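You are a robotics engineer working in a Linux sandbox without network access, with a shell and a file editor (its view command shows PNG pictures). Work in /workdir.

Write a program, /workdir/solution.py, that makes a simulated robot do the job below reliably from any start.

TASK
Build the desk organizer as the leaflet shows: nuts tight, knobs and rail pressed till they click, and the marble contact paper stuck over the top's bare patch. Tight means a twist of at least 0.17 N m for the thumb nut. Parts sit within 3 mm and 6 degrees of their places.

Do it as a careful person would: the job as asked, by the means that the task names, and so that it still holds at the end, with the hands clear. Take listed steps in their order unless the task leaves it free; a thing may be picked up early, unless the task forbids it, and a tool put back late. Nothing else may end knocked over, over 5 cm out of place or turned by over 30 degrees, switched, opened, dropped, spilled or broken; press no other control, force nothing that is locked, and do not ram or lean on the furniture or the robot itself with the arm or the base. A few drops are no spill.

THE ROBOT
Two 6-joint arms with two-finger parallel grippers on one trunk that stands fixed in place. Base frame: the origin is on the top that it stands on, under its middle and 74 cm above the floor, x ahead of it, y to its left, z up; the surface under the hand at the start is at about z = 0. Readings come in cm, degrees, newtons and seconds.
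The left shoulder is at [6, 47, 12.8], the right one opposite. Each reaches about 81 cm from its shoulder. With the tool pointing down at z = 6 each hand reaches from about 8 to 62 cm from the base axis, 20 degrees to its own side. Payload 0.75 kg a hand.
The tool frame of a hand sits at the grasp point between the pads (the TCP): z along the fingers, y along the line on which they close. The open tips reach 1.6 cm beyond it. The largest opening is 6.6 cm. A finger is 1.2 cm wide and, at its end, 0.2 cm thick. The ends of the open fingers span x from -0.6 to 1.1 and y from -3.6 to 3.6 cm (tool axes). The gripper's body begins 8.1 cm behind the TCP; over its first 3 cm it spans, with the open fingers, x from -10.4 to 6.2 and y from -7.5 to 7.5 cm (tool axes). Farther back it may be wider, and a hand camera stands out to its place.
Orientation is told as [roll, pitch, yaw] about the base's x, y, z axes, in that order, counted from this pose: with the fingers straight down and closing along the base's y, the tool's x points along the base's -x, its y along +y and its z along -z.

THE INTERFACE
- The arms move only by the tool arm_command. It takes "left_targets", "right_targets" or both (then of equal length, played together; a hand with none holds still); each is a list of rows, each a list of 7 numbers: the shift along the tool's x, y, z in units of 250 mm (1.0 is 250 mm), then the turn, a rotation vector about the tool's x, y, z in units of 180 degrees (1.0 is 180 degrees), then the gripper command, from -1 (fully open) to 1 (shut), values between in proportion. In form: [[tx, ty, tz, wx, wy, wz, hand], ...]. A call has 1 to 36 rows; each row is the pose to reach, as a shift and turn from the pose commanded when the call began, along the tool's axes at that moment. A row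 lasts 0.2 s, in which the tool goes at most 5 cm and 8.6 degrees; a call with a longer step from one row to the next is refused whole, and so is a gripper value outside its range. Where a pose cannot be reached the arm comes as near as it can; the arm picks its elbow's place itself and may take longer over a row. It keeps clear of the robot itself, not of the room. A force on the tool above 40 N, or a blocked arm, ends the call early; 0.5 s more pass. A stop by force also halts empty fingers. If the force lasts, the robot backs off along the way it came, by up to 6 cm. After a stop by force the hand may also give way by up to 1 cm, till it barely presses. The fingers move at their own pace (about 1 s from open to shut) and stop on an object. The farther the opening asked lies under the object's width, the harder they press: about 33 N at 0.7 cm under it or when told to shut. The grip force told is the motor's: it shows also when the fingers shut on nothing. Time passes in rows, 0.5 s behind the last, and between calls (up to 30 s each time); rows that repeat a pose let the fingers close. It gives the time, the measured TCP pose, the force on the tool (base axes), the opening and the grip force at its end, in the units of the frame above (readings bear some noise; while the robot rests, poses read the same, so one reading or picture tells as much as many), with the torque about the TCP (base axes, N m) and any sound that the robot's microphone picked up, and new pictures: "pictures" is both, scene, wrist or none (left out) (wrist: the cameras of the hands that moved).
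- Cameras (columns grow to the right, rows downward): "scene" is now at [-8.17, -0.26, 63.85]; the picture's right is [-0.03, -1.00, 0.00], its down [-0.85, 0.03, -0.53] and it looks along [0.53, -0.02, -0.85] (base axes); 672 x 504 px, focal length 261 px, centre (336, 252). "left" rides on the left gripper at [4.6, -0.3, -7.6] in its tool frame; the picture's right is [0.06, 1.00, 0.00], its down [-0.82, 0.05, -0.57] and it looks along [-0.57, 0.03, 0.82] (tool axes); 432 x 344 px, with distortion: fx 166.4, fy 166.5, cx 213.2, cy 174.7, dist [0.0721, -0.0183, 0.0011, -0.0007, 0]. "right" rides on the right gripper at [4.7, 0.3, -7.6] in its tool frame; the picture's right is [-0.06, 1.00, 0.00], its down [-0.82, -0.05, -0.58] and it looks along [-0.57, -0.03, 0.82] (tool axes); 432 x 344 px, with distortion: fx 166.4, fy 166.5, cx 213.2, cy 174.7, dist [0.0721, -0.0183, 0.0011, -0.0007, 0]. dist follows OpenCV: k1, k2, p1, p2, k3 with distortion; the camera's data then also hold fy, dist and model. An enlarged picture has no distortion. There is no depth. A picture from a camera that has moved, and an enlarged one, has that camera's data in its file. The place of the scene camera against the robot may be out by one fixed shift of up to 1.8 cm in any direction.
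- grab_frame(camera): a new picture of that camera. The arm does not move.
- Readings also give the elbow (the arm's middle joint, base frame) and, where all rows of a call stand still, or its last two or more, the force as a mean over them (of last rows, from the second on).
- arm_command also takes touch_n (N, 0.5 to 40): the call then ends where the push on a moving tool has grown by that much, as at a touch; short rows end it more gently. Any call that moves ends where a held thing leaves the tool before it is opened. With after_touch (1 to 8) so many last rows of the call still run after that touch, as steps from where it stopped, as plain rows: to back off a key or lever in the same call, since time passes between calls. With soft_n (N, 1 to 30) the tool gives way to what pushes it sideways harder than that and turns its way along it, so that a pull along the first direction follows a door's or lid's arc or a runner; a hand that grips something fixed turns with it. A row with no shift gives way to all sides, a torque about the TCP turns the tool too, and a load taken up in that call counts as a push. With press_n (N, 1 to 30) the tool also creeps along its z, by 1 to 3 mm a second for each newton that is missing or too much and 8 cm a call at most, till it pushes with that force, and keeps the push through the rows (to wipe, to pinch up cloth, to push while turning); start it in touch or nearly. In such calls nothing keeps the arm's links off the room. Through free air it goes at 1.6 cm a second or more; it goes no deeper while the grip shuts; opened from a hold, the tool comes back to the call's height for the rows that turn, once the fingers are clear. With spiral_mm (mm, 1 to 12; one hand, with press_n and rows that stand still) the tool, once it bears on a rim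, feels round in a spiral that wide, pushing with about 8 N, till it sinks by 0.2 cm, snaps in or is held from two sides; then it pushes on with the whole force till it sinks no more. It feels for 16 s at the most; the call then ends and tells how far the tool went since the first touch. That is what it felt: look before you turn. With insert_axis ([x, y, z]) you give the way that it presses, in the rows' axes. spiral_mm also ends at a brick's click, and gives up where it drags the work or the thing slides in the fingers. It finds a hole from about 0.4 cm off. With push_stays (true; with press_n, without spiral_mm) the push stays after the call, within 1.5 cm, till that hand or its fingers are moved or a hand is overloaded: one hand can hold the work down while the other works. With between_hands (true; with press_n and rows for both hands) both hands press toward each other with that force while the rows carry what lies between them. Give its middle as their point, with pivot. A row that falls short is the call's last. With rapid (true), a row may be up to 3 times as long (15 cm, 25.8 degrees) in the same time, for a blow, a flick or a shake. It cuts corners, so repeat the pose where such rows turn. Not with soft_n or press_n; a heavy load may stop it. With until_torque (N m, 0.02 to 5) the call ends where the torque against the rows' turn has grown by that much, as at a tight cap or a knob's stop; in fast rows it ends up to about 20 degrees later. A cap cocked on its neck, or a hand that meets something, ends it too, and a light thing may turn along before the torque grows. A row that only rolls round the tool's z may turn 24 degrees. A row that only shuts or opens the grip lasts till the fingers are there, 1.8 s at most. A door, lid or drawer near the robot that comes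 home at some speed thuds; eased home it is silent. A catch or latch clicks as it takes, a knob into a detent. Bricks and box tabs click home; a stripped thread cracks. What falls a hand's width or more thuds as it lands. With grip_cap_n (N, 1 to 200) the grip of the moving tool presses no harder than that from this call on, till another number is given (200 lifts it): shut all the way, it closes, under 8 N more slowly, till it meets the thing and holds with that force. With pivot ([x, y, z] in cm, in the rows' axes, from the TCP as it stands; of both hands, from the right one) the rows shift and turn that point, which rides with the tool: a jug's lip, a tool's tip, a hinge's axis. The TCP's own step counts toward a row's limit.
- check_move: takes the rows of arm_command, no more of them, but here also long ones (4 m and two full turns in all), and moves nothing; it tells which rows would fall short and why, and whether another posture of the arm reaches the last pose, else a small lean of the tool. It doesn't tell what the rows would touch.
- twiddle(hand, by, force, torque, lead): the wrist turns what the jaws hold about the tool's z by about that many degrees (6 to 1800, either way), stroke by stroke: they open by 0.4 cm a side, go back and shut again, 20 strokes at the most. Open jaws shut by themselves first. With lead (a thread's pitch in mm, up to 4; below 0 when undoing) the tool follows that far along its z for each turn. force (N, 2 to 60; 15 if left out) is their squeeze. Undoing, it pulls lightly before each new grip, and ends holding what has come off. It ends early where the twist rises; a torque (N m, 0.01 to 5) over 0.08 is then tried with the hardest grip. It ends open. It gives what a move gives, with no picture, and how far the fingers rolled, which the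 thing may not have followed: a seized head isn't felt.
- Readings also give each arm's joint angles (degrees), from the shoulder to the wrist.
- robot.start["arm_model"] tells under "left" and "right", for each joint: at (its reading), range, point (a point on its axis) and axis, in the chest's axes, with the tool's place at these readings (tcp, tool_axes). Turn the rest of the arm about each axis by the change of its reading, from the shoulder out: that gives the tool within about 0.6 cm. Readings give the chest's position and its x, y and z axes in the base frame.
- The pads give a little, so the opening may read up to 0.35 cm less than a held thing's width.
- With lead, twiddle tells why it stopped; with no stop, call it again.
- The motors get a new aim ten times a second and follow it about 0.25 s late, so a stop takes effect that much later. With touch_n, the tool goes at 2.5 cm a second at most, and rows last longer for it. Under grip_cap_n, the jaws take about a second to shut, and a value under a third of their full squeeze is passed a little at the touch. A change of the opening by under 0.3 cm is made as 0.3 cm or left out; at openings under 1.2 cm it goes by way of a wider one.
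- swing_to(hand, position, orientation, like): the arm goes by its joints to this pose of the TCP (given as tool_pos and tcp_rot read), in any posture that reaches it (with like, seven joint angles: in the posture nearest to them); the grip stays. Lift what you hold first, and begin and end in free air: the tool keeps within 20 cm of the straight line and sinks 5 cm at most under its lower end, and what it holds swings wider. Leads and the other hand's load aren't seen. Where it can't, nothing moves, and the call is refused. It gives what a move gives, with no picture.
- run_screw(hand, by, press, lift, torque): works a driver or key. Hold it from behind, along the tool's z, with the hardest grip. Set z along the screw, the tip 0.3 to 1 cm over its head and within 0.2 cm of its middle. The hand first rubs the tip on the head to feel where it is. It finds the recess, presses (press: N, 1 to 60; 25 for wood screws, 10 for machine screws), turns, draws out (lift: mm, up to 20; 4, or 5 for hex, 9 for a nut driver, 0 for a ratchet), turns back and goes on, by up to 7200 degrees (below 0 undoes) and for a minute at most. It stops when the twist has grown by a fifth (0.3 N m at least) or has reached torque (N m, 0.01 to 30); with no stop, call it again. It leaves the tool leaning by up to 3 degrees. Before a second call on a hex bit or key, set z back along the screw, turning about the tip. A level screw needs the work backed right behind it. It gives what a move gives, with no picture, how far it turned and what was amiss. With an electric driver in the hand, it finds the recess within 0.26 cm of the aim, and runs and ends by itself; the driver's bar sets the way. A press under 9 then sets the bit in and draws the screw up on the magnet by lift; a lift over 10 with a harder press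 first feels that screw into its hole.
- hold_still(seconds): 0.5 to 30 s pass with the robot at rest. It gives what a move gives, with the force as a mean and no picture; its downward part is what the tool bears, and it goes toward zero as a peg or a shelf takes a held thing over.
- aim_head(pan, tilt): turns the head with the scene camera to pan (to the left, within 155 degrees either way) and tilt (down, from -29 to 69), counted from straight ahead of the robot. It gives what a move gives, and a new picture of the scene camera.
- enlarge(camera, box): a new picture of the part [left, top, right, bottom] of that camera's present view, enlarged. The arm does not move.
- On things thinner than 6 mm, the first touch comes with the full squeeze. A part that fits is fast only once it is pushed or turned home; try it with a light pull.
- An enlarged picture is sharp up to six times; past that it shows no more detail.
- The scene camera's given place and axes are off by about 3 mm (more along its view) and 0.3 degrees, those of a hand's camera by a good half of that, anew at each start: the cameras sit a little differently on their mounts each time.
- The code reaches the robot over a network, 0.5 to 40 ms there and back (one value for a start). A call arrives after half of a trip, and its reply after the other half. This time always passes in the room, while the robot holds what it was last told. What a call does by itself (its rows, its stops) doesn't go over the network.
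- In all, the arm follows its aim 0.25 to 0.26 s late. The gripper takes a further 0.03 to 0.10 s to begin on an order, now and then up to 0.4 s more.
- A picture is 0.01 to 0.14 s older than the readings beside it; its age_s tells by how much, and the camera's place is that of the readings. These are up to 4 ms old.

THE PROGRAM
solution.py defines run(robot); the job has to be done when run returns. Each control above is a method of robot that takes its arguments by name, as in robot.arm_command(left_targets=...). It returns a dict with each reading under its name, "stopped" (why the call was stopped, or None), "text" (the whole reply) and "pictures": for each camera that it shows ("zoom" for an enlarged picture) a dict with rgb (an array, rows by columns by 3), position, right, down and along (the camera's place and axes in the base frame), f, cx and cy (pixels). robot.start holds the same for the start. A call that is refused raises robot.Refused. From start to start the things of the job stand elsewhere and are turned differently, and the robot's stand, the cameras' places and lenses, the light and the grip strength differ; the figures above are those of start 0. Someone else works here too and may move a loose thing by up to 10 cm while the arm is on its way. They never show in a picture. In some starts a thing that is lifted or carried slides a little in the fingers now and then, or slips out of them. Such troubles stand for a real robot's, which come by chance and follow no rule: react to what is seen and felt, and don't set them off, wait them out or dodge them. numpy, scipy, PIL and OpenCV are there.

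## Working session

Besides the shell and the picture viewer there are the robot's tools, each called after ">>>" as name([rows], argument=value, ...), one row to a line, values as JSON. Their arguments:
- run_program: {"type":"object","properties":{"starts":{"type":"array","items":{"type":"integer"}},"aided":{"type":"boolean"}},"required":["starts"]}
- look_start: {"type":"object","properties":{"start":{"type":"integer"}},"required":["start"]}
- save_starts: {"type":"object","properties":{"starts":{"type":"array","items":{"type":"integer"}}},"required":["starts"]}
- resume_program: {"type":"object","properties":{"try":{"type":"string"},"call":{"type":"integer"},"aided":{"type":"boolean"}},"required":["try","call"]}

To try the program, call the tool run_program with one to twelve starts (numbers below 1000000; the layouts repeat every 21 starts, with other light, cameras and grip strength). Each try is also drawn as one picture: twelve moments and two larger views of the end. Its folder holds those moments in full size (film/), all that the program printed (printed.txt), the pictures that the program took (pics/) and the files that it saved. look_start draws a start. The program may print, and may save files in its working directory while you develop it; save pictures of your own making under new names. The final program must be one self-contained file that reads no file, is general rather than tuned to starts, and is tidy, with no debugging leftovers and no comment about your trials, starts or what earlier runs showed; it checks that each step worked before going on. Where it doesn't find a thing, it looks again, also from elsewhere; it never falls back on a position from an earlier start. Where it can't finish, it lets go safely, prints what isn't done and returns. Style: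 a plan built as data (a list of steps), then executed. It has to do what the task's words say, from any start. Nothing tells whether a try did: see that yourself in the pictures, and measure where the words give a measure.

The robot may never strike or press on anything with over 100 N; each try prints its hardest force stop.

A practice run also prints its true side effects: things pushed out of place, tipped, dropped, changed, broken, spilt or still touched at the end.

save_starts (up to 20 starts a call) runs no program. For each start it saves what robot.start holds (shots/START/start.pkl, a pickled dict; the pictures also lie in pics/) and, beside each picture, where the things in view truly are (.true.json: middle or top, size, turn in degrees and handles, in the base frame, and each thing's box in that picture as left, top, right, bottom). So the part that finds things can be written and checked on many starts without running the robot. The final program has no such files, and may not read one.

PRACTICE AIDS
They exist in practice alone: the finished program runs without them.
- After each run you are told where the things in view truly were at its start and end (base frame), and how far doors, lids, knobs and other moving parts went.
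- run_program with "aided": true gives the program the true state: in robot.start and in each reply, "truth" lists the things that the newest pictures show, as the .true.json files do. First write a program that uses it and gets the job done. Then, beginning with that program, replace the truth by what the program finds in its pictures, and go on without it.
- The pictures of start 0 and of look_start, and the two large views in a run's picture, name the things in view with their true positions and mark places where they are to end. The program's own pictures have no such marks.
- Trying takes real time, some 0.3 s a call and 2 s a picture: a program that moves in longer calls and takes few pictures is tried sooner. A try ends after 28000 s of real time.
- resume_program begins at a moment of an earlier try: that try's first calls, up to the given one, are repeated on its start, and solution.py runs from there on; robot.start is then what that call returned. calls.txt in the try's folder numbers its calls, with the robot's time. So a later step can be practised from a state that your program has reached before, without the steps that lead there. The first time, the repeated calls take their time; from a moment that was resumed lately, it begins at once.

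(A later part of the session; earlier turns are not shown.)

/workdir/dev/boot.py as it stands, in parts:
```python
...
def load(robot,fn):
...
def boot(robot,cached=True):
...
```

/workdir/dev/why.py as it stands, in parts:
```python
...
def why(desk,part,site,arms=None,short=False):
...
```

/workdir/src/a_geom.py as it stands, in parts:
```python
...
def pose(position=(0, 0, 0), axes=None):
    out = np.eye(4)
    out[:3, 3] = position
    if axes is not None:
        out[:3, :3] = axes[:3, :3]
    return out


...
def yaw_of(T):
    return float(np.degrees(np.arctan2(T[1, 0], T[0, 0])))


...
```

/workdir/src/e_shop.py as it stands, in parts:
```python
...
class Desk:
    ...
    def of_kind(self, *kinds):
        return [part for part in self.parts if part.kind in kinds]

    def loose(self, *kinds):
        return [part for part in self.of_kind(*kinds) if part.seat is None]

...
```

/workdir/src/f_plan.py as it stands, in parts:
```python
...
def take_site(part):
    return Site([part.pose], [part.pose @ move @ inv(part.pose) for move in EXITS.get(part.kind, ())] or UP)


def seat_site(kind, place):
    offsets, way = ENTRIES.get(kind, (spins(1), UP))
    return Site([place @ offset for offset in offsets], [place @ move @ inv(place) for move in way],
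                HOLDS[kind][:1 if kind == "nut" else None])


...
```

>>> run_program(starts=[2,3,4,5,6,7,8,11,12,13,14,19], aided=true)

```text
start 2: the program ran to its end; ended at 372 s after 339 calls; force stops 0; side effects: none; picture: runs/049_start2/film.png
truly, at the start (base frame, cm): organizer base middle [26.8, 2.0, 4.2], turned -90.0 degrees; short upright middle [17.8, 37.4, 3.6], turned -83.0 degrees; short upright middle [19.5, 24.9, 3.6], turned -83.0 degrees; short upright middle [23.2, 31.7, 3.6], turned -83.0 degrees; back panel middle [27.8, 32.3, 3.6], turned -83.0 degrees; top panel middle [32.3, 32.9, 6.6], turned -83.0 degrees; little drawer middle [46.3, -18.2, 4.9], turned -75.0 degrees; little drawer middle [20.2, -20.9, 4.9], turned -77.0 degrees; tall cup middle [31.9, -50.3, 4.5], turned -60.0 degrees; short cup middle [10.3, -0.2, 2.3], turned 20.0 degrees; marble contact paper middle [33.9, -26.2, 6.0], turned -89.0 degrees; thumb nut middle [16.4, 1.0, 1.1], turned -42.0 degrees; thumb nut middle [21.2, -31.1, 1.1], turned 140.0 degrees; drawer knob middle [48.4, 10.5, 1.3], turned -152.0 degrees; drawer knob middle [48.9, -29.3, 1.3], turned -32.0 degrees; brass rail middle [41.7, 12.2, 0.4], turned 131.0 degrees
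truly, at the end (base frame, cm): organizer base middle [29.5, 0.4, 4.2], turned -90.0 degrees; short upright middle [29.1, -4.1, 3.8], turned 180.0 degrees; short upright middle [29.1, 11.8, 3.8], turned 180.0 degrees; short upright middle [29.1, 3.8, 3.8], turned 0.0 degrees; back panel middle [34.4, 3.8, 3.8], turned 90.0 degrees; top panel middle [32.2, 32.9, 6.6], turned -83.0 degrees; little drawer middle [46.3, -18.2, 4.9], turned -75.0 degrees; little drawer middle [20.2, -20.9, 4.9], turned -77.0 degrees; tall cup middle [31.9, -50.3, 4.5], turned -60.0 degrees; short cup middle [10.3, -0.2, 2.3], turned 20.0 degrees; marble contact paper middle [33.9, -26.2, 6.0], turned -89.0 degrees; thumb nut middle [16.4, 1.0, 1.1], turned -42.0 degrees; thumb nut middle [21.2, -31.1, 1.1], turned 140.0 degrees; drawer knob middle [48.4, 10.5, 1.3], turned -152.0 degrees; drawer knob middle [48.9, -29.3, 1.3], turned -32.0 degrees; brass rail middle [44.8, 22.8, 0.4], turned 80.0 degrees
lay the top on FAILED no top is in sight and within reach call 294
lay the top on FAILED no top is in sight and within reach call 301
lay the top on FAILED no top is in sight and within reach call 308
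lay the top on FAILED no top is in sight and within reach call 315
lay the top on FAILED no top is in sight and within reach call 322
lay the top on FAILED no top is in sight and within reach call 329
lay the top on FAILED no top is in sight and within reach call 336
NOT DONE 6 lay the top on
saved end call 339 t 363.9
real 803 cpu 93

start 3: the program ran to its end; ended at 444 s after 376 calls; force stops 0; side effects: none; picture: runs/049_start3/film.png
truly, at the start (base frame, cm): organizer base middle [31.5, -1.7, 4.2], turned -88.0 degrees; short upright middle [19.4, 37.2, 3.6], turned -106.0 degrees; short upright middle [16.0, 25.1, 3.6], turned -106.0 degrees; short upright middle [22.1, 29.9, 3.6], turned -106.0 degrees; back panel middle [26.6, 28.6, 3.6], turned -106.0 degrees; top panel middle [31.0, 27.4, 6.6], turned -106.0 degrees; little drawer middle [55.2, -21.9, 4.9], turned 141.0 degrees; little drawer middle [19.9, -41.1, 4.9], turned 102.0 degrees; tall cup middle [34.6, -52.6, 4.5], turned 68.0 degrees; short cup middle [19.3, -14.1, 2.3], turned -174.0 degrees; marble contact paper middle [26.9, -34.3, 6.0], turned -93.0 degrees; thumb nut middle [48.2, -18.3, 1.1], turned -2.0 degrees; thumb nut middle [42.7, -15.9, 1.1], turned -92.0 degrees; drawer knob middle [47.3, 33.3, 1.3], turned 178.0 degrees; drawer knob middle [48.0, 26.1, 1.3], turned 138.0 degrees; brass rail middle [45.4, -2.5, 3.2], turned -91.0 degrees
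truly, at the end (base frame, cm): organizer base middle [31.9, -2.1, 4.2], turned -88.0 degrees; short upright middle [31.7, -6.7, 3.8], turned -179.0 degrees; short upright middle [31.2, 9.3, 3.8], turned -178.0 degrees; short upright middle [31.4, 1.3, 3.8], turned 1.0 degrees; back panel middle [9.5, 25.2, 0.2], turned -113.0 degrees; top panel middle [30.9, 27.4, 6.6], turned -106.0 degrees; little drawer middle [55.2, -21.9, 4.9], turned 141.0 degrees; little drawer middle [19.9, -41.1, 4.9], turned 102.0 degrees; tall cup middle [34.6, -52.6, 4.5], turned 68.0 degrees; short cup middle [19.3, -14.1, 2.3], turned -174.0 degrees; marble contact paper middle [26.9, -34.3, 6.0], turned -93.0 degrees; thumb nut middle [48.2, -18.3, 1.1], turned -2.0 degrees; thumb nut middle [42.7, -15.9, 1.1], turned -92.0 degrees; drawer knob middle [47.3, 33.3, 1.3], turned 178.0 degrees; drawer knob middle [48.0, 26.1, 1.3], turned 138.0 degrees; brass rail middle [45.4, -2.5, 3.2], turned -91.0 degrees
fit the back panel FAILED the left arm does not reach that far call 298
fit the back panel FAILED the left arm does not reach that far call 309
fit the back panel FAILED the left arm does not reach that far call 319
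fit the back panel FAILED the left arm does not reach that far call 329
fit the back panel FAILED the left arm does not reach that far call 339
fit the back panel FAILED the left arm does not reach that far call 349
fit the back panel FAILED the left arm does not reach that far call 359
NOT DONE 5 fit the back panel
saved end call 376 t 444.0
real 820 cpu 67

start 4: the program ran to its end; ended at 1498 s after 1135 calls; force stops 1, the hardest at 52 N; side effects: org drawer1 is still touched; picture: runs/049_start4/film.png
truly, at the start (base frame, cm): organizer base middle [32.2, -10.8, 4.2], turned -90.0 degrees; short upright middle [14.6, 26.1, 3.6], turned -66.0 degrees; short upright middle [19.8, 14.6, 3.6], turned -66.0 degrees; short upright middle [21.4, 22.2, 3.6], turned -66.0 degrees; back panel middle [25.6, 24.1, 3.6], turned -66.0 degrees; top panel middle [29.8, 26.0, 6.6], turned -66.0 degrees; little drawer middle [47.6, -34.3, 4.9], turned 77.0 degrees; little drawer middle [48.7, -46.7, 4.9], turned -143.0 degrees; tall cup middle [36.0, -54.0, 4.5], turned 13.0 degrees; short cup middle [20.4, 0.2, 2.3], turned 36.0 degrees; marble contact paper middle [35.6, -37.2, 6.0], turned -92.0 degrees; thumb nut middle [25.6, -42.4, 1.1], turned -57.0 degrees; thumb nut middle [18.3, -11.1, 1.1], turned 89.0 degrees; drawer knob middle [50.9, 10.5, 1.3], turned -81.0 degrees; brass rail middle [54.1, -5.2, 2.1], turned -84.0 degrees; peeling block middle [37.4, -37.2, 3.0], turned -92.0 degrees
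truly, at the end (base frame, cm): organizer base middle [25.4, -5.3, 4.2], turned -53.0 degrees; short upright middle [23.0, -2.9, 3.8], turned -142.0 degrees; short upright middle [18.1, 3.5, 3.8], turned -142.0 degrees; short upright middle [27.8, -9.2, 3.8], turned 38.0 degrees; back panel middle [27.2, 0.4, 3.8], turned -53.0 degrees; top panel middle [23.2, -2.6, 7.0], turned -53.0 degrees; little drawer middle [24.3, -58.7, 32.5], turned 157.0 degrees; little drawer middle [20.7, 0.5, 4.0], turned -52.0 degrees; tall cup middle [36.0, -54.0, 4.5], turned 13.0 degrees; short cup middle [7.9, 16.1, 2.3], turned 21.0 degrees; marble contact paper middle [22.5, -3.2, 7.4], turned -53.0 degrees; thumb nut middle [29.5, -10.7, 8.4], turned -19.0 degrees; thumb nut middle [17.1, 5.5, 8.4], turned -13.0 degrees; drawer knob middle [55.1, -34.4, 1.3], turned 42.0 degrees; drawer knob middle [50.9, 10.5, 1.3], turned -81.0 degrees; brass rail middle [26.9, 0.2, 8.8], turned -52.0 degrees
slide the left drawer in FAILED the drawer or its seat is not to be seen call 881
slide the left drawer in FAILED the drawer or its seat is not to be seen call 896
slide the left drawer in FAILED the drawer or its seat is not to be seen call 911
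slide the left drawer in FAILED the drawer or its seat is not to be seen call 929
slide the right drawer in FAILED the right arm was stopped: stopped in row 3 (right hand): the force on the tool passed its limit at 52 N (the  call 1001
slide the right drawer in FAILED the drawer or its seat is not to be seen call 1024
slide the right drawer in FAILED the right arm was stopped: it fell short call 1035
slide the right drawer in FAILED the drawer or its seat is not to be seen call 1049
slide the right drawer in FAILED the drawer or its seat is not to be seen call 1068
slide the right drawer in FAILED the drawer or its seat is not to be seen call 1103
slide the right drawer in FAILED the drawer or its seat is not to be seen call 1118
NOT DONE 13 slide the right drawer in
saved end call 1135 t 1497.5
real 2830 cpu 149

start 5: the program ran to its end; ended at 1246 s after 1002 calls; force stops 0; side effects: org rail is still touched; picture: runs/049_start5/film.png
truly, at the start (base frame, cm): organizer base middle [32.5, -10.4, 4.2], turned -95.0 degrees; short upright middle [22.2, 32.4, 3.6], turned -95.0 degrees; short upright middle [21.0, 19.9, 3.6], turned -95.0 degrees; short upright middle [26.2, 25.7, 3.6], turned -95.0 degrees; back panel middle [30.8, 25.3, 3.6], turned -95.0 degrees; top panel middle [35.4, 24.9, 6.6], turned -95.0 degrees; little drawer middle [57.2, -35.3, 4.9], turned 53.0 degrees; little drawer middle [17.4, -32.8, 4.9], turned -77.0 degrees; tall cup middle [29.9, -37.4, 4.5], turned 86.0 degrees; short cup middle [22.8, -46.1, 2.3], turned -174.0 degrees; marble contact paper middle [40.8, -37.7, 6.0], turned -88.0 degrees; thumb nut middle [24.6, -30.9, 1.1], turned 119.0 degrees; thumb nut middle [6.7, -15.6, 1.1], turned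 -3.0 degrees; drawer knob middle [17.6, -17.3, 1.3], turned 42.0 degrees; drawer knob middle [21.9, -10.3, 1.3], turned -17.0 degrees; brass rail middle [52.0, -13.5, 0.4], turned 79.0 degrees
truly, at the end (base frame, cm): organizer base middle [27.7, -3.2, 4.2], turned -42.0 degrees; back panel middle [28.4, 2.6, 3.8], turned -42.0 degrees; top panel middle [25.2, -1.0, 7.0], turned -42.0 degrees; little drawer middle [57.2, -35.3, 4.9], turned 53.0 degrees; little drawer middle [17.4, -32.8, 4.9], turned -77.0 degrees; tall cup middle [29.9, -37.4, 4.5], turned 86.0 degrees; short cup middle [22.8, -46.1, 2.3], turned -174.0 degrees; marble contact paper middle [24.6, -1.7, 7.4], turned -42.0 degrees; thumb nut middle [32.7, -7.8, 8.4], turned -14.0 degrees; thumb nut middle [17.6, 5.9, 8.4], turned -133.0 degrees; drawer knob middle [17.6, -17.3, 1.3], turned 42.0 degrees; drawer knob middle [7.8, -25.8, 1.3], turned 14.0 degrees; brass rail middle [23.6, -60.4, 31.3], turned -111.0 degrees; kraft bag middle [42.8, 52.5, 6.4]; push pin tub middle [34.8, -73.0, 2.6], turned -80.0 degrees; peeling block middle [42.5, -37.6, 3.0], turned -88.0 degrees
tighten the nuts FAILED the fingers came off the nut call 596
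tighten the nuts FAILED the fingers came off the nut call 751
press the rail in FAILED the rail is not in the hand call 954
press the rail in FAILED the rail cannot be put out of the way call 962
press the rail in FAILED the rail cannot be put out of the way call 968
press the rail in FAILED the rail cannot be put out of the way call 974
press the rail in FAILED the rail cannot be put out of the way call 980
press the rail in FAILED the rail cannot be put out of the way call 986
press the rail in FAILED the rail cannot be put out of the way call 992
NOT DONE 11 press the rail in
saved end call 1002 t 1245.8
real 2556 cpu 193

start 6: the program ran to its end; ended at 1646 s after 1237 calls; force stops 0; side effects: none; picture: runs/049_start6/film.png
truly, at the start (base frame, cm): organizer base middle [31.6, -6.2, 4.2], turned 94.0 degrees; short upright middle [24.8, 31.6, 3.6], turned -85.0 degrees; short upright middle [26.0, 19.1, 3.6], turned -85.0 degrees; short upright middle [30.0, 25.8, 3.6], turned -85.0 degrees; back panel middle [34.5, 26.2, 3.6], turned -85.0 degrees; top panel middle [39.1, 26.7, 6.6], turned -85.0 degrees; little drawer middle [48.5, -29.2, 4.9], turned -50.0 degrees; little drawer middle [59.7, -40.0, 4.9], turned -4.0 degrees; tall cup middle [23.2, -46.6, 4.5], turned -151.0 degrees; short cup middle [48.3, -49.1, 2.3], turned 6.0 degrees; marble contact paper middle [36.6, -32.6, 6.0], turned -95.0 degrees; thumb nut middle [37.8, -45.7, 1.1], turned 144.0 degrees; thumb nut middle [25.9, -32.1, 1.1], turned 9.0 degrees; drawer knob middle [44.3, 14.4, 1.3], turned -84.0 degrees; drawer knob middle [52.8, -4.3, 1.3], turned 74.0 degrees; brass rail middle [18.8, -4.4, 2.1], turned 69.0 degrees
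truly, at the end (base frame, cm): organizer base middle [24.8, 1.6, 4.2], turned -46.0 degrees; short upright middle [22.2, 3.7, 3.8], turned -136.0 degrees; back panel middle [26.0, 7.5, 3.8], turned -46.0 degrees; top panel middle [22.4, 4.0, 7.0], turned -45.0 degrees; little drawer middle [19.1, 6.4, 4.0], turned -44.0 degrees; little drawer middle [25.0, 1.1, 4.0], turned -45.0 degrees; tall cup middle [23.2, -46.6, 4.5], turned -151.0 degrees; short cup middle [48.3, -49.1, 2.3], turned 6.0 degrees; marble contact paper middle [21.8, 3.3, 7.4], turned -46.0 degrees; thumb nut middle [29.6, -3.2, 8.4], turned 140.0 degrees; thumb nut middle [15.3, 11.3, 8.4], turned -32.0 degrees; drawer knob middle [44.3, 14.4, 1.3], turned -84.0 degrees; drawer knob middle [28.8, -41.9, 1.3], turned -15.0 degrees; brass rail middle [25.7, 7.2, 8.8], turned -45.0 degrees; kraft bag middle [42.8, 57.5, 6.4]; push pin tub middle [34.8, -68.0, 2.6], turned -80.0 degrees
press the left knob in FAILED the knob did not click call 949
press the left knob in FAILED the knob did not click call 997
press the left knob in FAILED the knob did not click call 1045
press the left knob in FAILED the right arm was stopped: it fell short call 1084
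press the left knob in FAILED the knob did not click call 1135
press the left knob in FAILED the right arm was stopped: it fell short call 1176
press the left knob in FAILED the right arm was stopped: it fell short call 1217
NOT DONE 14 press the left knob in
saved end call 1237 t 1645.8
real 2719 cpu 168

start 7: the program ran to its end; ended at 1474 s after 1159 calls; force stops 0; side effects: none; picture: runs/049_start7/film.png
truly, at the start (base frame, cm): organizer base middle [28.3, -1.8, 4.2], turned -91.0 degrees; short upright middle [13.4, 32.9, 3.6], turned -82.0 degrees; short upright middle [15.1, 20.5, 3.6], turned -82.0 degrees; short upright middle [18.8, 27.3, 3.6], turned -82.0 degrees; back panel middle [23.4, 28.0, 3.6], turned -82.0 degrees; top panel middle [27.9, 28.6, 6.6], turned -82.0 degrees; little drawer middle [40.3, -25.1, 4.9], turned 176.0 degrees; little drawer middle [31.9, -53.3, 4.9], turned -168.0 degrees; tall cup middle [49.5, -42.4, 4.5], turned 133.0 degrees; short cup middle [1.8, -28.9, 2.3], turned -15.0 degrees; marble contact paper middle [25.2, -34.2, 6.0], turned -102.0 degrees; thumb nut middle [19.0, -31.8, 1.1], turned 152.0 degrees; drawer knob middle [45.0, 32.5, 1.3], turned -103.0 degrees; drawer knob middle [42.8, -34.4, 1.3], turned -152.0 degrees; brass rail middle [12.6, -14.9, 2.1], turned 152.0 degrees; kraft bag middle [37.8, 57.5, 6.4]
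truly, at the end (base frame, cm): organizer base middle [28.5, -2.9, 4.2], turned -93.0 degrees; short upright middle [27.9, -7.5, 3.8], turned 177.0 degrees; top panel middle [28.8, 0.6, 7.0], turned -93.0 degrees; little drawer middle [28.4, -3.5, 4.0], turned -92.0 degrees; little drawer middle [28.8, 4.6, 4.0], turned -93.0 degrees; tall cup middle [30.9, -15.6, 5.6], turned -170.0 degrees; short cup middle [25.0, -15.2, 3.3], turned 102.0 degrees; marble contact paper middle [27.9, 0.7, 7.4], turned -93.0 degrees; thumb nut middle [29.2, 10.7, 8.4], turned -25.0 degrees; thumb nut middle [28.2, -9.7, 8.4], turned -21.0 degrees; drawer knob middle [23.3, 4.9, 4.0], turned -93.0 degrees; drawer knob middle [22.9, -3.3, 4.0], turned 88.0 degrees; brass rail middle [33.4, 0.3, 8.8], turned 87.0 degrees; kraft bag middle [37.8, 57.5, 6.4]; push pin tub middle [29.8, -68.0, 2.6], turned -80.0 degrees; peeling block middle [26.9, -34.6, 3.0], turned -102.0 degrees
stick the paper over the patch FAILED the right arm was stopped: it fell short call 720
stick the paper over the patch FAILED the right arm was stopped: it fell short call 729
stick the paper over the patch FAILED the right arm was stopped: it fell short call 738
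stick the paper over the patch FAILED the right arm was stopped: it fell short call 747
stick the paper over the patch FAILED the right arm was stopped: it fell short call 756
saved end call 1159 t 1473.7
real 2287 cpu 153

start 8: the program ran to its end; ended at 511 s after 474 calls; force stops 0; side effects: none; picture: runs/049_start8/film.png
truly, at the start (base frame, cm): organizer base middle [33.1, 0.4, 4.2], turned -94.0 degrees; short upright middle [35.5, 42.3, 3.6], turned -114.0 degrees; short upright middle [30.4, 30.8, 3.6], turned -114.0 degrees; short upright middle [37.2, 34.7, 3.6], turned -114.0 degrees; back panel middle [41.4, 32.8, 3.6], turned -114.0 degrees; top panel middle [45.6, 30.9, 6.6], turned -114.0 degrees; little drawer middle [45.2, -14.8, 4.9], turned 96.0 degrees; little drawer middle [59.3, -37.5, 4.9], turned -40.0 degrees; tall cup middle [60.7, -24.4, 4.5], turned -94.0 degrees; short cup middle [28.1, -41.6, 2.3], turned -17.0 degrees; marble contact paper middle [30.9, -28.5, 6.0], turned -62.0 degrees; thumb nut middle [16.7, 1.3, 1.1], turned 66.0 degrees; thumb nut middle [39.4, -41.7, 1.1], turned 127.0 degrees; drawer knob middle [21.7, 22.0, 1.3], turned 115.0 degrees; drawer knob middle [22.2, -3.4, 1.3], turned 79.0 degrees; brass rail middle [51.2, -2.2, 2.1], turned -115.0 degrees
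truly, at the end (base frame, cm): organizer base middle [33.0, 0.0, 4.2], turned -93.0 degrees; short upright middle [33.2, 11.4, 3.8], turned -3.0 degrees; short upright middle [32.8, 3.3, 3.8], turned -3.0 degrees; short upright middle [32.2, -5.1, 3.8], turned 177.0 degrees; back panel middle [38.0, 3.1, 3.8], turned 87.0 degrees; top panel middle [41.1, 35.3, 2.8], turned -114.0 degrees; little drawer middle [45.2, -14.8, 4.9], turned 96.0 degrees; little drawer middle [59.3, -37.5, 4.9], turned -40.0 degrees; tall cup middle [60.7, -24.4, 4.5], turned -94.0 degrees; short cup middle [28.1, -41.6, 2.3], turned -17.0 degrees; marble contact paper middle [30.9, -28.5, 6.0], turned -62.0 degrees; thumb nut middle [16.7, 1.3, 1.1], turned 66.0 degrees; thumb nut middle [39.4, -41.7, 1.1], turned 127.0 degrees; drawer knob middle [21.7, 22.0, 1.3], turned 115.0 degrees; drawer knob middle [22.2, -3.4, 1.3], turned 79.0 degrees; brass rail middle [51.2, -2.2, 2.1], turned -115.0 degrees
lay the top on FAILED the left arm was stopped: stopped in row 6 (left hand): the held thing left the tool; the commanded pose is no call 293
lay the top on FAILED the top is not where it was call 323
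lay the top on FAILED the top is not where it was call 352
lay the top on FAILED the top is not where it was call 382
lay the top on FAILED the top is not where it was call 411
lay the top on FAILED the top is not where it was call 440
lay the top on FAILED the top is not where it was call 469
NOT DONE 6 lay the top on
saved end call 474 t 511.1
real 962 cpu 100

start 11: the program ran to its end; ended at 1678 s after 1311 calls; force stops 0; side effects: none; picture: runs/049_start11/film.png
truly, at the start (base frame, cm): organizer base middle [17.2, 11.0, 4.2], turned -90.0 degrees; short upright middle [33.3, 36.1, 3.6], turned -76.0 degrees; short upright middle [36.4, 23.9, 3.6], turned -76.0 degrees; short upright middle [39.3, 31.2, 3.6], turned -76.0 degrees; back panel middle [43.8, 32.3, 3.6], turned -76.0 degrees; top panel middle [48.2, 33.4, 6.6], turned -76.0 degrees; little drawer middle [50.1, -32.3, 4.9], turned -9.0 degrees; little drawer middle [48.6, -11.2, 4.9], turned 1.0 degrees; tall cup middle [58.1, -20.1, 4.5], turned -169.0 degrees; short cup middle [39.5, -14.0, 2.3], turned 83.0 degrees; marble contact paper middle [38.5, -29.1, 6.0], turned -90.0 degrees; thumb nut middle [31.9, -22.9, 1.1], turned 165.0 degrees; thumb nut middle [37.8, -41.4, 1.1], turned 159.0 degrees; drawer knob middle [49.5, -16.3, 1.3], turned -141.0 degrees; drawer knob middle [39.6, -7.2, 1.3], turned 155.0 degrees; brass rail middle [37.5, 10.6, 0.4], turned 144.0 degrees
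truly, at the end (base frame, cm): organizer base middle [19.4, 11.0, 4.2], turned -94.0 degrees; short upright middle [18.7, 6.0, 3.8], turned 176.0 degrees; short upright middle [19.8, 22.4, 3.8], turned 176.0 degrees; short upright middle [19.3, 14.4, 3.8], turned -4.0 degrees; back panel middle [24.4, 14.0, 3.8], turned -94.0 degrees; top panel middle [19.7, 14.4, 7.1], turned -94.0 degrees; little drawer middle [24.4, 34.7, 2.4], turned 0.0 degrees; little drawer middle [19.6, 18.4, 4.0], turned -94.0 degrees; tall cup middle [58.1, -20.1, 4.5], turned -169.0 degrees; short cup middle [39.5, -14.0, 2.3], turned 83.0 degrees; marble contact paper middle [18.7, 14.5, 7.5], turned -95.0 degrees; thumb nut middle [18.9, 4.2, 8.6], turned 125.0 degrees; thumb nut middle [20.4, 24.5, 8.4], turned -151.0 degrees; drawer knob middle [49.5, -16.3, 1.3], turned -141.0 degrees; drawer knob middle [39.6, -7.2, 1.3], turned 155.0 degrees; brass rail middle [24.3, 14.1, 8.8], turned 86.0 degrees
tighten the nuts FAILED the fingers came off the nut call 558
tighten the nuts FAILED the fingers missed the nut call 644
tighten the nuts FAILED the fingers came off the nut call 718
press the rail in FAILED the rail did not find its way in call 920
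press the rail in FAILED the rail did not find its way in call 950
slide the right drawer in FAILED the drawer is not to be seen in its place call 1140
slide the right drawer in FAILED the fingers missed the drawer call 1164
slide the right drawer in FAILED the drawer is not where it was call 1198
slide the right drawer in FAILED the drawer or its seat is not to be seen call 1227
slide the right drawer in FAILED the drawer or its seat is not to be seen call 1248
slide the right drawer in FAILED the left arm does not reach that far call 1269
slide the right drawer in FAILED the drawer caught on its bay call 1293
NOT DONE 13 slide the right drawer in
saved end call 1311 t 1678.4
real 2740 cpu 199

start 12: the program ran to its end; ended at 1294 s after 1031 calls; force stops 0; side effects: none; picture: runs/049_start12/film.png
truly, at the start (base frame, cm): organizer base middle [34.4, 3.7, 4.2], turned -90.0 degrees; short upright middle [20.0, 42.4, 3.6], turned -88.0 degrees; short upright middle [20.5, 29.8, 3.6], turned -88.0 degrees; short upright middle [24.9, 36.3, 3.6], turned -88.0 degrees; back panel middle [29.5, 36.5, 3.6], turned -88.0 degrees; top panel middle [34.1, 36.7, 6.6], turned -88.0 degrees; little drawer middle [49.8, -16.8, 4.9], turned -56.0 degrees; little drawer middle [46.2, -40.3, 4.9], turned -178.0 degrees; tall cup middle [17.2, -27.3, 4.5], turned 28.0 degrees; short cup middle [14.9, 5.3, 2.3], turned 104.0 degrees; marble contact paper middle [38.4, -27.6, 6.0], turned -87.0 degrees; thumb nut middle [26.4, -28.1, 1.1], turned 119.0 degrees; thumb nut middle [21.9, -15.8, 1.1], turned 145.0 degrees; drawer knob middle [52.7, -0.9, 1.3], turned -83.0 degrees; drawer knob middle [52.4, 15.5, 1.3], turned 4.0 degrees; brass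 rail middle [50.0, 1.8, 3.2], turned -100.0 degrees
truly, at the end (base frame, cm): organizer base middle [35.1, 3.7, 4.2], turned -93.0 degrees; short upright middle [34.5, -0.9, 3.8], turned 177.0 degrees; short upright middle [35.2, 15.1, 3.8], turned 178.0 degrees; short upright middle [34.9, 7.1, 3.8], turned -2.0 degrees; back panel middle [40.2, 6.8, 3.8], turned 87.0 degrees; top panel middle [35.2, 7.1, 7.0], turned -93.0 degrees; little drawer middle [35.3, 11.1, 4.0], turned -93.0 degrees; little drawer middle [34.9, 3.0, 4.0], turned -92.0 degrees; tall cup middle [17.2, -27.3, 4.5], turned 28.0 degrees; short cup middle [8.0, -10.5, 2.3], turned 179.0 degrees; marble contact paper middle [34.2, 7.2, 7.4], turned -93.0 degrees; thumb nut middle [34.8, -3.1, 8.4], turned 147.0 degrees; thumb nut middle [35.7, 17.3, 8.4], turned 74.0 degrees; drawer knob middle [52.7, -0.9, 1.3], turned -83.0 degrees; drawer knob middle [29.8, 11.4, 4.0], turned 87.0 degrees; brass rail middle [39.8, 6.9, 8.8], turned 87.0 degrees
press the right knob in FAILED no knob is in sight and within reach call 992
press the right knob in FAILED no knob is in sight and within reach call 998
press the right knob in FAILED no knob is in sight and within reach call 1004
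press the right knob in FAILED no knob is in sight and within reach call 1010
press the right knob in FAILED no knob is in sight and within reach call 1016
press the right knob in FAILED no knob is in sight and within reach call 1022
press the right knob in FAILED no knob is in sight and within reach call 1028
NOT DONE 15 press the right knob in
saved end call 1031 t 1275.5
real 1982 cpu 137

start 13: the program ran to its end; ended at 1542 s after 1150 calls; force stops 0; side effects: none; picture: runs/049_start13/film.png
truly, at the start (base frame, cm): organizer base middle [28.0, 1.7, 4.2], turned -90.0 degrees; short upright middle [32.2, 39.8, 3.6], turned -98.0 degrees; short upright middle [30.5, 27.3, 3.6], turned -98.0 degrees; short upright middle [35.9, 32.9, 3.6], turned -98.0 degrees; back panel middle [40.5, 32.3, 3.6], turned -98.0 degrees; top panel middle [45.0, 31.7, 6.6], turned -98.0 degrees; little drawer middle [37.7, -43.3, 4.9], turned 107.0 degrees; little drawer middle [57.5, -21.6, 4.9], turned -156.0 degrees; tall cup middle [18.9, -28.2, 4.5], turned -131.0 degrees; short cup middle [23.2, -45.0, 2.3], turned 3.0 degrees; marble contact paper middle [39.4, -28.7, 6.0], turned -81.0 degrees; thumb nut middle [27.4, -17.7, 1.1], turned -162.0 degrees; thumb nut middle [21.1, -35.9, 1.1], turned 21.0 degrees; drawer knob middle [44.6, -9.1, 1.3], turned -157.0 degrees; drawer knob middle [43.2, -13.7, 1.3], turned 177.0 degrees; brass rail middle [46.8, 0.6, 2.1], turned -115.0 degrees
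truly, at the end (base frame, cm): organizer base middle [29.0, 0.9, 4.2], turned -94.0 degrees; short upright middle [28.2, -3.7, 3.8], turned 176.0 degrees; short upright middle [29.4, 12.3, 3.8], turned 176.0 degrees; short upright middle [28.8, 4.3, 3.8], turned -4.0 degrees; back panel middle [34.2, 3.9, 3.8], turned 86.0 degrees; top panel middle [29.2, 4.3, 7.0], turned -94.0 degrees; little drawer middle [29.4, 8.2, 4.0], turned -94.0 degrees; little drawer middle [28.9, 0.3, 4.0], turned -94.0 degrees; tall cup middle [31.0, -11.8, 5.5], turned -134.0 degrees; short cup middle [25.2, -11.5, 3.3], turned -145.0 degrees; marble contact paper middle [28.3, 4.4, 7.4], turned -94.0 degrees; thumb nut middle [30.0, 14.4, 8.4], turned 114.0 degrees; thumb nut middle [28.5, -5.9, 8.4], turned 3.0 degrees; drawer knob middle [23.4, 0.7, 4.0], turned -94.0 degrees; drawer knob middle [24.0, 8.5, 4.0], turned -94.0 degrees; brass rail middle [33.8, 4.0, 8.8], turned -94.0 degrees
tighten the nuts FAILED the fingers came off the nut call 545
press the left knob in FAILED the right arm was stopped: it fell short call 969
press the left knob in FAILED the right arm was stopped: it fell short call 982
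saved end call 1150 t 1541.7
real 2338 cpu 140

start 14: the program ran to its end; ended at 1781 s after 1417 calls; force stops 0; side effects: none; picture: runs/049_start14/film.png
truly, at the start (base frame, cm): organizer base middle [31.4, -3.8, 4.2], turned -90.0 degrees; short upright middle [16.4, 35.3, 3.6], turned -88.0 degrees; short upright middle [16.8, 22.7, 3.6], turned -88.0 degrees; short upright middle [21.2, 29.2, 3.6], turned -88.0 degrees; back panel middle [25.8, 29.4, 3.6], turned -88.0 degrees; top panel middle [30.4, 29.5, 6.6], turned -88.0 degrees; little drawer middle [57.6, -33.7, 4.9], turned -129.0 degrees; little drawer middle [32.5, -52.9, 4.9], turned 53.0 degrees; tall cup middle [19.3, -46.9, 4.5], turned 14.0 degrees; short cup middle [17.7, -8.8, 2.3], turned 51.0 degrees; marble contact paper middle [39.7, -31.6, 6.0], turned -74.0 degrees; thumb nut middle [27.5, -38.5, 1.1], turned -134.0 degrees; thumb nut middle [24.8, -31.4, 1.1], turned 79.0 degrees; drawer knob middle [49.8, -28.6, 1.3], turned 179.0 degrees; drawer knob middle [19.4, 8.2, 1.3], turned -71.0 degrees; brass rail middle [45.7, 11.1, 2.1], turned -35.0 degrees
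truly, at the end (base frame, cm): organizer base middle [31.9, -4.3, 4.2], turned -91.0 degrees; short upright middle [31.4, -9.0, 3.8], turned 180.0 degrees; short upright middle [31.6, 7.1, 3.8], turned 180.0 degrees; short upright middle [31.5, -0.9, 3.8], turned -1.0 degrees; back panel middle [37.0, -1.0, 3.8], turned 89.0 degrees; top panel middle [31.9, -1.0, 7.0], turned -90.0 degrees; little drawer middle [31.5, -5.0, 4.0], turned -90.0 degrees; little drawer middle [31.9, 2.9, 4.0], turned -91.0 degrees; tall cup middle [19.3, -46.9, 4.5], turned 14.0 degrees; short cup middle [26.0, -37.7, 2.3], turned 5.0 degrees; marble contact paper middle [31.0, -0.9, 7.4], turned -90.0 degrees; thumb nut middle [31.8, -11.1, 8.4], turned -104.0 degrees; thumb nut middle [32.1, 9.3, 8.4], turned 15.0 degrees; drawer knob middle [33.8, -42.3, 1.3], turned 179.0 degrees; drawer knob middle [24.0, 3.2, 0.8], turned -82.0 degrees; brass rail middle [36.5, -1.0, 8.8], turned -90.0 degrees
lay the top on FAILED the top sits 4 mm and 3 degrees off its place call 305
tighten the nuts FAILED a nut does not come up tight call 745
slide the right drawer in FAILED the right arm was stopped: stopped in row 25 (right hand): the held thing left the tool; the commanded pose is call 1075
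press the left knob in FAILED the knob did not click call 1182
press the left knob in FAILED the knob did not click call 1229
press the left knob in FAILED the knob did not click call 1275
press the left knob in FAILED the left arm was stopped: it fell short call 1287
press the left knob in FAILED the knob did not find its way in call 1328
press the left knob in FAILED the left arm was stopped: stopped in row 2 (left hand): the held thing left the tool; the commanded pose is no call 1344
press the left knob in FAILED the knob did not click call 1398
NOT DONE 14 press the left knob in
saved end call 1417 t 1780.6
real 3351 cpu 153

start 19: the program ran to its end; ended at 378 s after 366 calls; force stops 0; side effects: none; picture: runs/049_start19/film.png
truly, at the start (base frame, cm): organizer base middle [31.5, 0.8, 4.2], turned -91.0 degrees; short upright middle [29.9, 36.9, 3.6], turned -91.0 degrees; short upright middle [29.7, 24.3, 3.6], turned -91.0 degrees; short upright middle [34.4, 30.6, 3.6], turned -91.0 degrees; back panel middle [39.0, 30.5, 3.6], turned -91.0 degrees; top panel middle [43.6, 30.4, 6.6], turned -91.0 degrees; little drawer middle [15.7, -29.5, 4.9], turned -153.0 degrees; little drawer middle [65.1, -36.9, 4.9], turned -175.0 degrees; tall cup middle [53.7, -32.7, 4.5], turned -44.0 degrees; short cup middle [47.5, -11.8, 2.3], turned -142.0 degrees; marble contact paper middle [39.1, -27.4, 6.0], turned -75.0 degrees; thumb nut middle [28.7, -23.2, 1.1], turned -126.0 degrees; thumb nut middle [24.8, -32.1, 1.1], turned -1.0 degrees; drawer knob middle [24.7, 30.0, 1.3], turned -50.0 degrees; drawer knob middle [53.7, 12.2, 1.3], turned -175.0 degrees; brass rail middle [16.5, 3.4, 2.1], turned -105.0 degrees
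truly, at the end (base frame, cm): organizer base middle [32.3, -0.1, 4.2], turned -92.0 degrees; short upright middle [31.8, -4.7, 3.8], turned 178.0 degrees; short upright middle [32.3, 11.3, 3.8], turned 178.0 degrees; short upright middle [32.0, 3.3, 3.8], turned -2.0 degrees; back panel middle [37.3, 3.2, 3.8], turned 88.0 degrees; top panel middle [43.5, 30.4, 6.6], turned -91.0 degrees; little drawer middle [15.7, -29.5, 4.9], turned -153.0 degrees; little drawer middle [65.1, -36.9, 4.9], turned -175.0 degrees; tall cup middle [53.7, -32.7, 4.5], turned -44.0 degrees; short cup middle [47.5, -11.8, 2.3], turned -142.0 degrees; marble contact paper middle [39.1, -27.4, 6.0], turned -75.0 degrees; thumb nut middle [28.7, -23.2, 1.1], turned -126.0 degrees; thumb nut middle [24.8, -32.1, 1.1], turned -1.0 degrees; drawer knob middle [24.7, 30.0, 1.3], turned -50.0 degrees; drawer knob middle [53.7, 12.2, 1.3], turned -175.0 degrees; brass rail middle [16.5, 3.4, 2.1], turned -105.0 degrees
lay the top on FAILED no top is in sight and within reach call 321
lay the top on FAILED no top is in sight and within reach call 328
lay the top on FAILED no top is in sight and within reach call 335
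lay the top on FAILED no top is in sight and within reach call 342
lay the top on FAILED no top is in sight and within reach call 349
lay the top on FAILED no top is in sight and within reach call 356
lay the top on FAILED no top is in sight and within reach call 363
NOT DONE 6 lay the top on
saved end call 366 t 369.8
real 811 cpu 85
```

```bash
cd /workdir; sed -n 11,20p /tmp/mon.txt; grep -h "out of reach" runs/049*/log.txt | sed 's/.*(row [0-9]*: //; s/; short.*//' | sort | uniq -c; cat dev/why.py
```

```text
07:34
Mem:            3984        2553         568          13        1115        1431
 07:34:59 up  7:46,  0 users,  load average: 9.34, 6.85, 3.30
263288 python3.13
262624 python3.13
07:37
Mem:            3984        1528        1407          13        1306        2456
 07:37:59 up  7:49,  0 users,  load average: 2.19, 4.89, 3.19
219236 python3.13
135700 python3.13
      1 the arm can't take that pose from this posture
     17 the arm would meet the robot's body
from fake import *
import collections
def why(desk,part,site,arms=None,short=False):
    for arm in arms or desk.arms:
        out=[]
        for i,hold in enumerate(site.holds or HOLDS[part.kind]):
            r='.'
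            for place in site.places:
              for spin in ALIKE[part.kind]:
                T=place@spin@hold.tool
                for q in arm.postures(T):
                    bad=[(o.kind[:3] if o else 'FIX') for o,v in desk.clearances(arm,[q],hold.opening,None,[part],False).items() if v<.1]
                    r='+'.join(bad) or 'path'
            s=best_stop(desk,arm,part,hold,site,20)
            out.append(f'{s.cost:.0f}' if s else r)
        if set(out)!={'.'}: print('  ',arm.name[0],dict(collections.Counter(out)) if short else ' '.join(out))
def S(P,offs=(np.eye(4),),way=UP,holds=None): return Site([P@o for o in offs],[P@m@inv(P) for m in way],holds)
if __name__=='__main__':
  edge=np.array([0,3.7,0]);raised=lambda a,h:shift(z=h)@turn_about(edge,EX,-a)
  for n in map(int,sys.argv[2:]):
    desk=make(n);B=desk.base.pose;k=sys.argv[1];p=desk.of_kind(k)[0];print(n,p.pose[:2,3],round(yaw_of(p.pose)),B[:2,3])
    desk.parts=[q for q in desk.parts if q.kind not in('upright','back')]
    if k!='top': desk.put(desk.of_kind('top')[0],B@shift(MIDDLE,0,7))
    why(desk,p,Site([p.pose]))
    why(desk,p,{'paper':S(B@shift(MIDDLE,-1,7.4),[shift(z=1.8)],[raised(25,1),raised(55,3)]),'top':S(B@shift(MIDDLE,0,7),[shift(z=1.2)@turn(EX,11)]),'rail':S(B@shift(MIDDLE,4.6,6.7))}[k],{'paper':[desk.right],'top':[desk.left]}.get(k))
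```

```bash
cd /workdir; cat > dev/wy.py <<'E'
import sys,pickle;sys.path.insert(0,'/workdir/dev')
from why import *
import boot
def ld(run,k):
    d=boot.load(type('R',(),{'start':{},'Refused':Exception})(),f'/workdir/runs/{run}/{k}.pkl');return d
if __name__=='__main__':
  k=int(sys.argv[1])
  for run in sys.argv[2:]:
    d=ld(run,f's{k}');st=PLAN[k];site=seat_site(st.kind,d.base.pose@st.seat)
    print(run,d.base.pose[:2,3],yaw_of(d.base.pose),d.left.errors[:6])
    for p in d.loose(st.kind): print(' take',p.pose[:3,3]);why(d,p,take_site(p))
    print(' leave');why(d,p,site)
    print([(p.kind,p.pose[:2,3].round().tolist(),round(yaw_of(p.pose))) for p in d.of_kind(*FURNITURE)])
E
cd /tmp; python3 /workdir/dev/wy.py 6 049_start2 049_start19 | cut -c1-420;  python3 /workdir/dev/wy.py 15 049_start12 | cut -c1-420
```

```text
049_start2 [28.838  0.311] -90.27261105402503 [-0.374 -0.104  0.179  0.671  2.855  0.895]
 take [31.714 32.871  6.532]
   l 0 0 0 0 0 0 0 0 0 0 0 0 1 bag bag bag bag bag 0 1 0 0 0 0 0 0 0 0 0 0 0 bag 1 bag bag bag 1 1 0 0 0 0 0 0 0 0 0 0 0 0 0 bag 1 bag
 leave
   l . . . . . . . . . . . . path path 5 6 6 bac . . . . . . . . . . . . path path blo blo blo blo+bac . . . . . . . . . . . . path path blo blo blo bas+upr+blo+bac
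   r bas+dra+upr+blo+bac blo blo blo . . . . . . . . . . . . . . bac+blo+dra blo+dra blo+dra dra+blo . . . . . . . . . . . . . . bac+pap+sta+dra 7 7 6 dra path . . . . . . . . . . . .
[('leaflet', [52.0, -2.0], -90), ('rack', [32.0, 33.0], -83), ('bag', [37.0, 62.0], -90), ('block', [40.0, 2.0], -90), ('stand', [35.0, -26.0], -89)]
049_start19 [32.902 -0.403] -92.11687825462585 [ 0.253  0.24  -0.389  0.195 -1.906  0.9  ]
 take [44.344 30.097  6.551]
   l 0 1 0 0 0 0 0 0 0 0 0 0 0 bag path bag bag bag 1 1 0 0 0 0 0 0 0 0 0 0 0 0 0 bag 0 bag 3 3 1 1 0 0 0 0 0 0 0 0 0 0 0 1 1 path
 leave
   l . . . . . . . . . . . . path path 1 2 rac bac+rac . . . . . . . . . . . . . . blo blo blo blo+bac . . . . . . . . . . . . . . blo blo blo bas+upr+blo+bac
   r bas+upr+blo+bac blo . . . . . . . . . . . . . . . . blo+bac blo blo blo . . . . . . . . . . . . . . sho+bac+sta+pap 7 7 6 . . . . . . . . . . . . . .
[('leaflet', [57.0, 13.0], -90), ('rack', [44.0, 30.0], -91), ('bag', [43.0, 62.0], -90), ('block', [46.0, 2.0], -90), ('stand', [41.0, -27.0], -75)]
049_start12 [34.857  3.804] -92.18295844340503 [ 0.522  0.206  0.317 -2.874  1.434  1.145]
 take [55.2   -0.359  0.44 ]
   l . . FIX+bas+dra+bac+blo+upr+upr+dra+top FIX+bas+rai+dra+bac+blo+upr+upr+top+dra FIX+bas+nut+kno+bac+upr+blo+dra+upr+top+dra FIX+bas+upr+bac+kno+blo+dra+top+dra+upr FIX+rai+dra+bas+kno+upr+bac+upr+blo+upr+top+dra FIX+bas+dra+kno+bac+upr+blo+top+upr+dra FIX+dra+bas+nut+upr+upr+bac+blo+dra+upr+top
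   r FIX+bas+rai+dra+dra+upr+bac+nut+upr+blo+top FIX+bas+dra+bac+nut+upr+blo+top FIX+bas+rai+dra+upr+bac+top+blo FIX+bas+top+blo FIX+bas+rai+dra+nut+bac+upr+top+blo FIX+bas+sta+blo FIX+bas+blo+top+sta FIX+bas+blo+sta FIX+bas+blo+sta
 leave
   l FIX FIX FIX FIX FIX+sho 2 1 1 1
   r FIX FIX FIX FIX FIX+sho 1 1 1 1
[('leaflet', [58.0, 2.0], -90), ('rack', [34.0, 37.0], -88), ('bag', [42.0, 62.0], -90), ('block', [48.0, 2.0], -100), ('stand', [40.0, -27.0], -87)]
```

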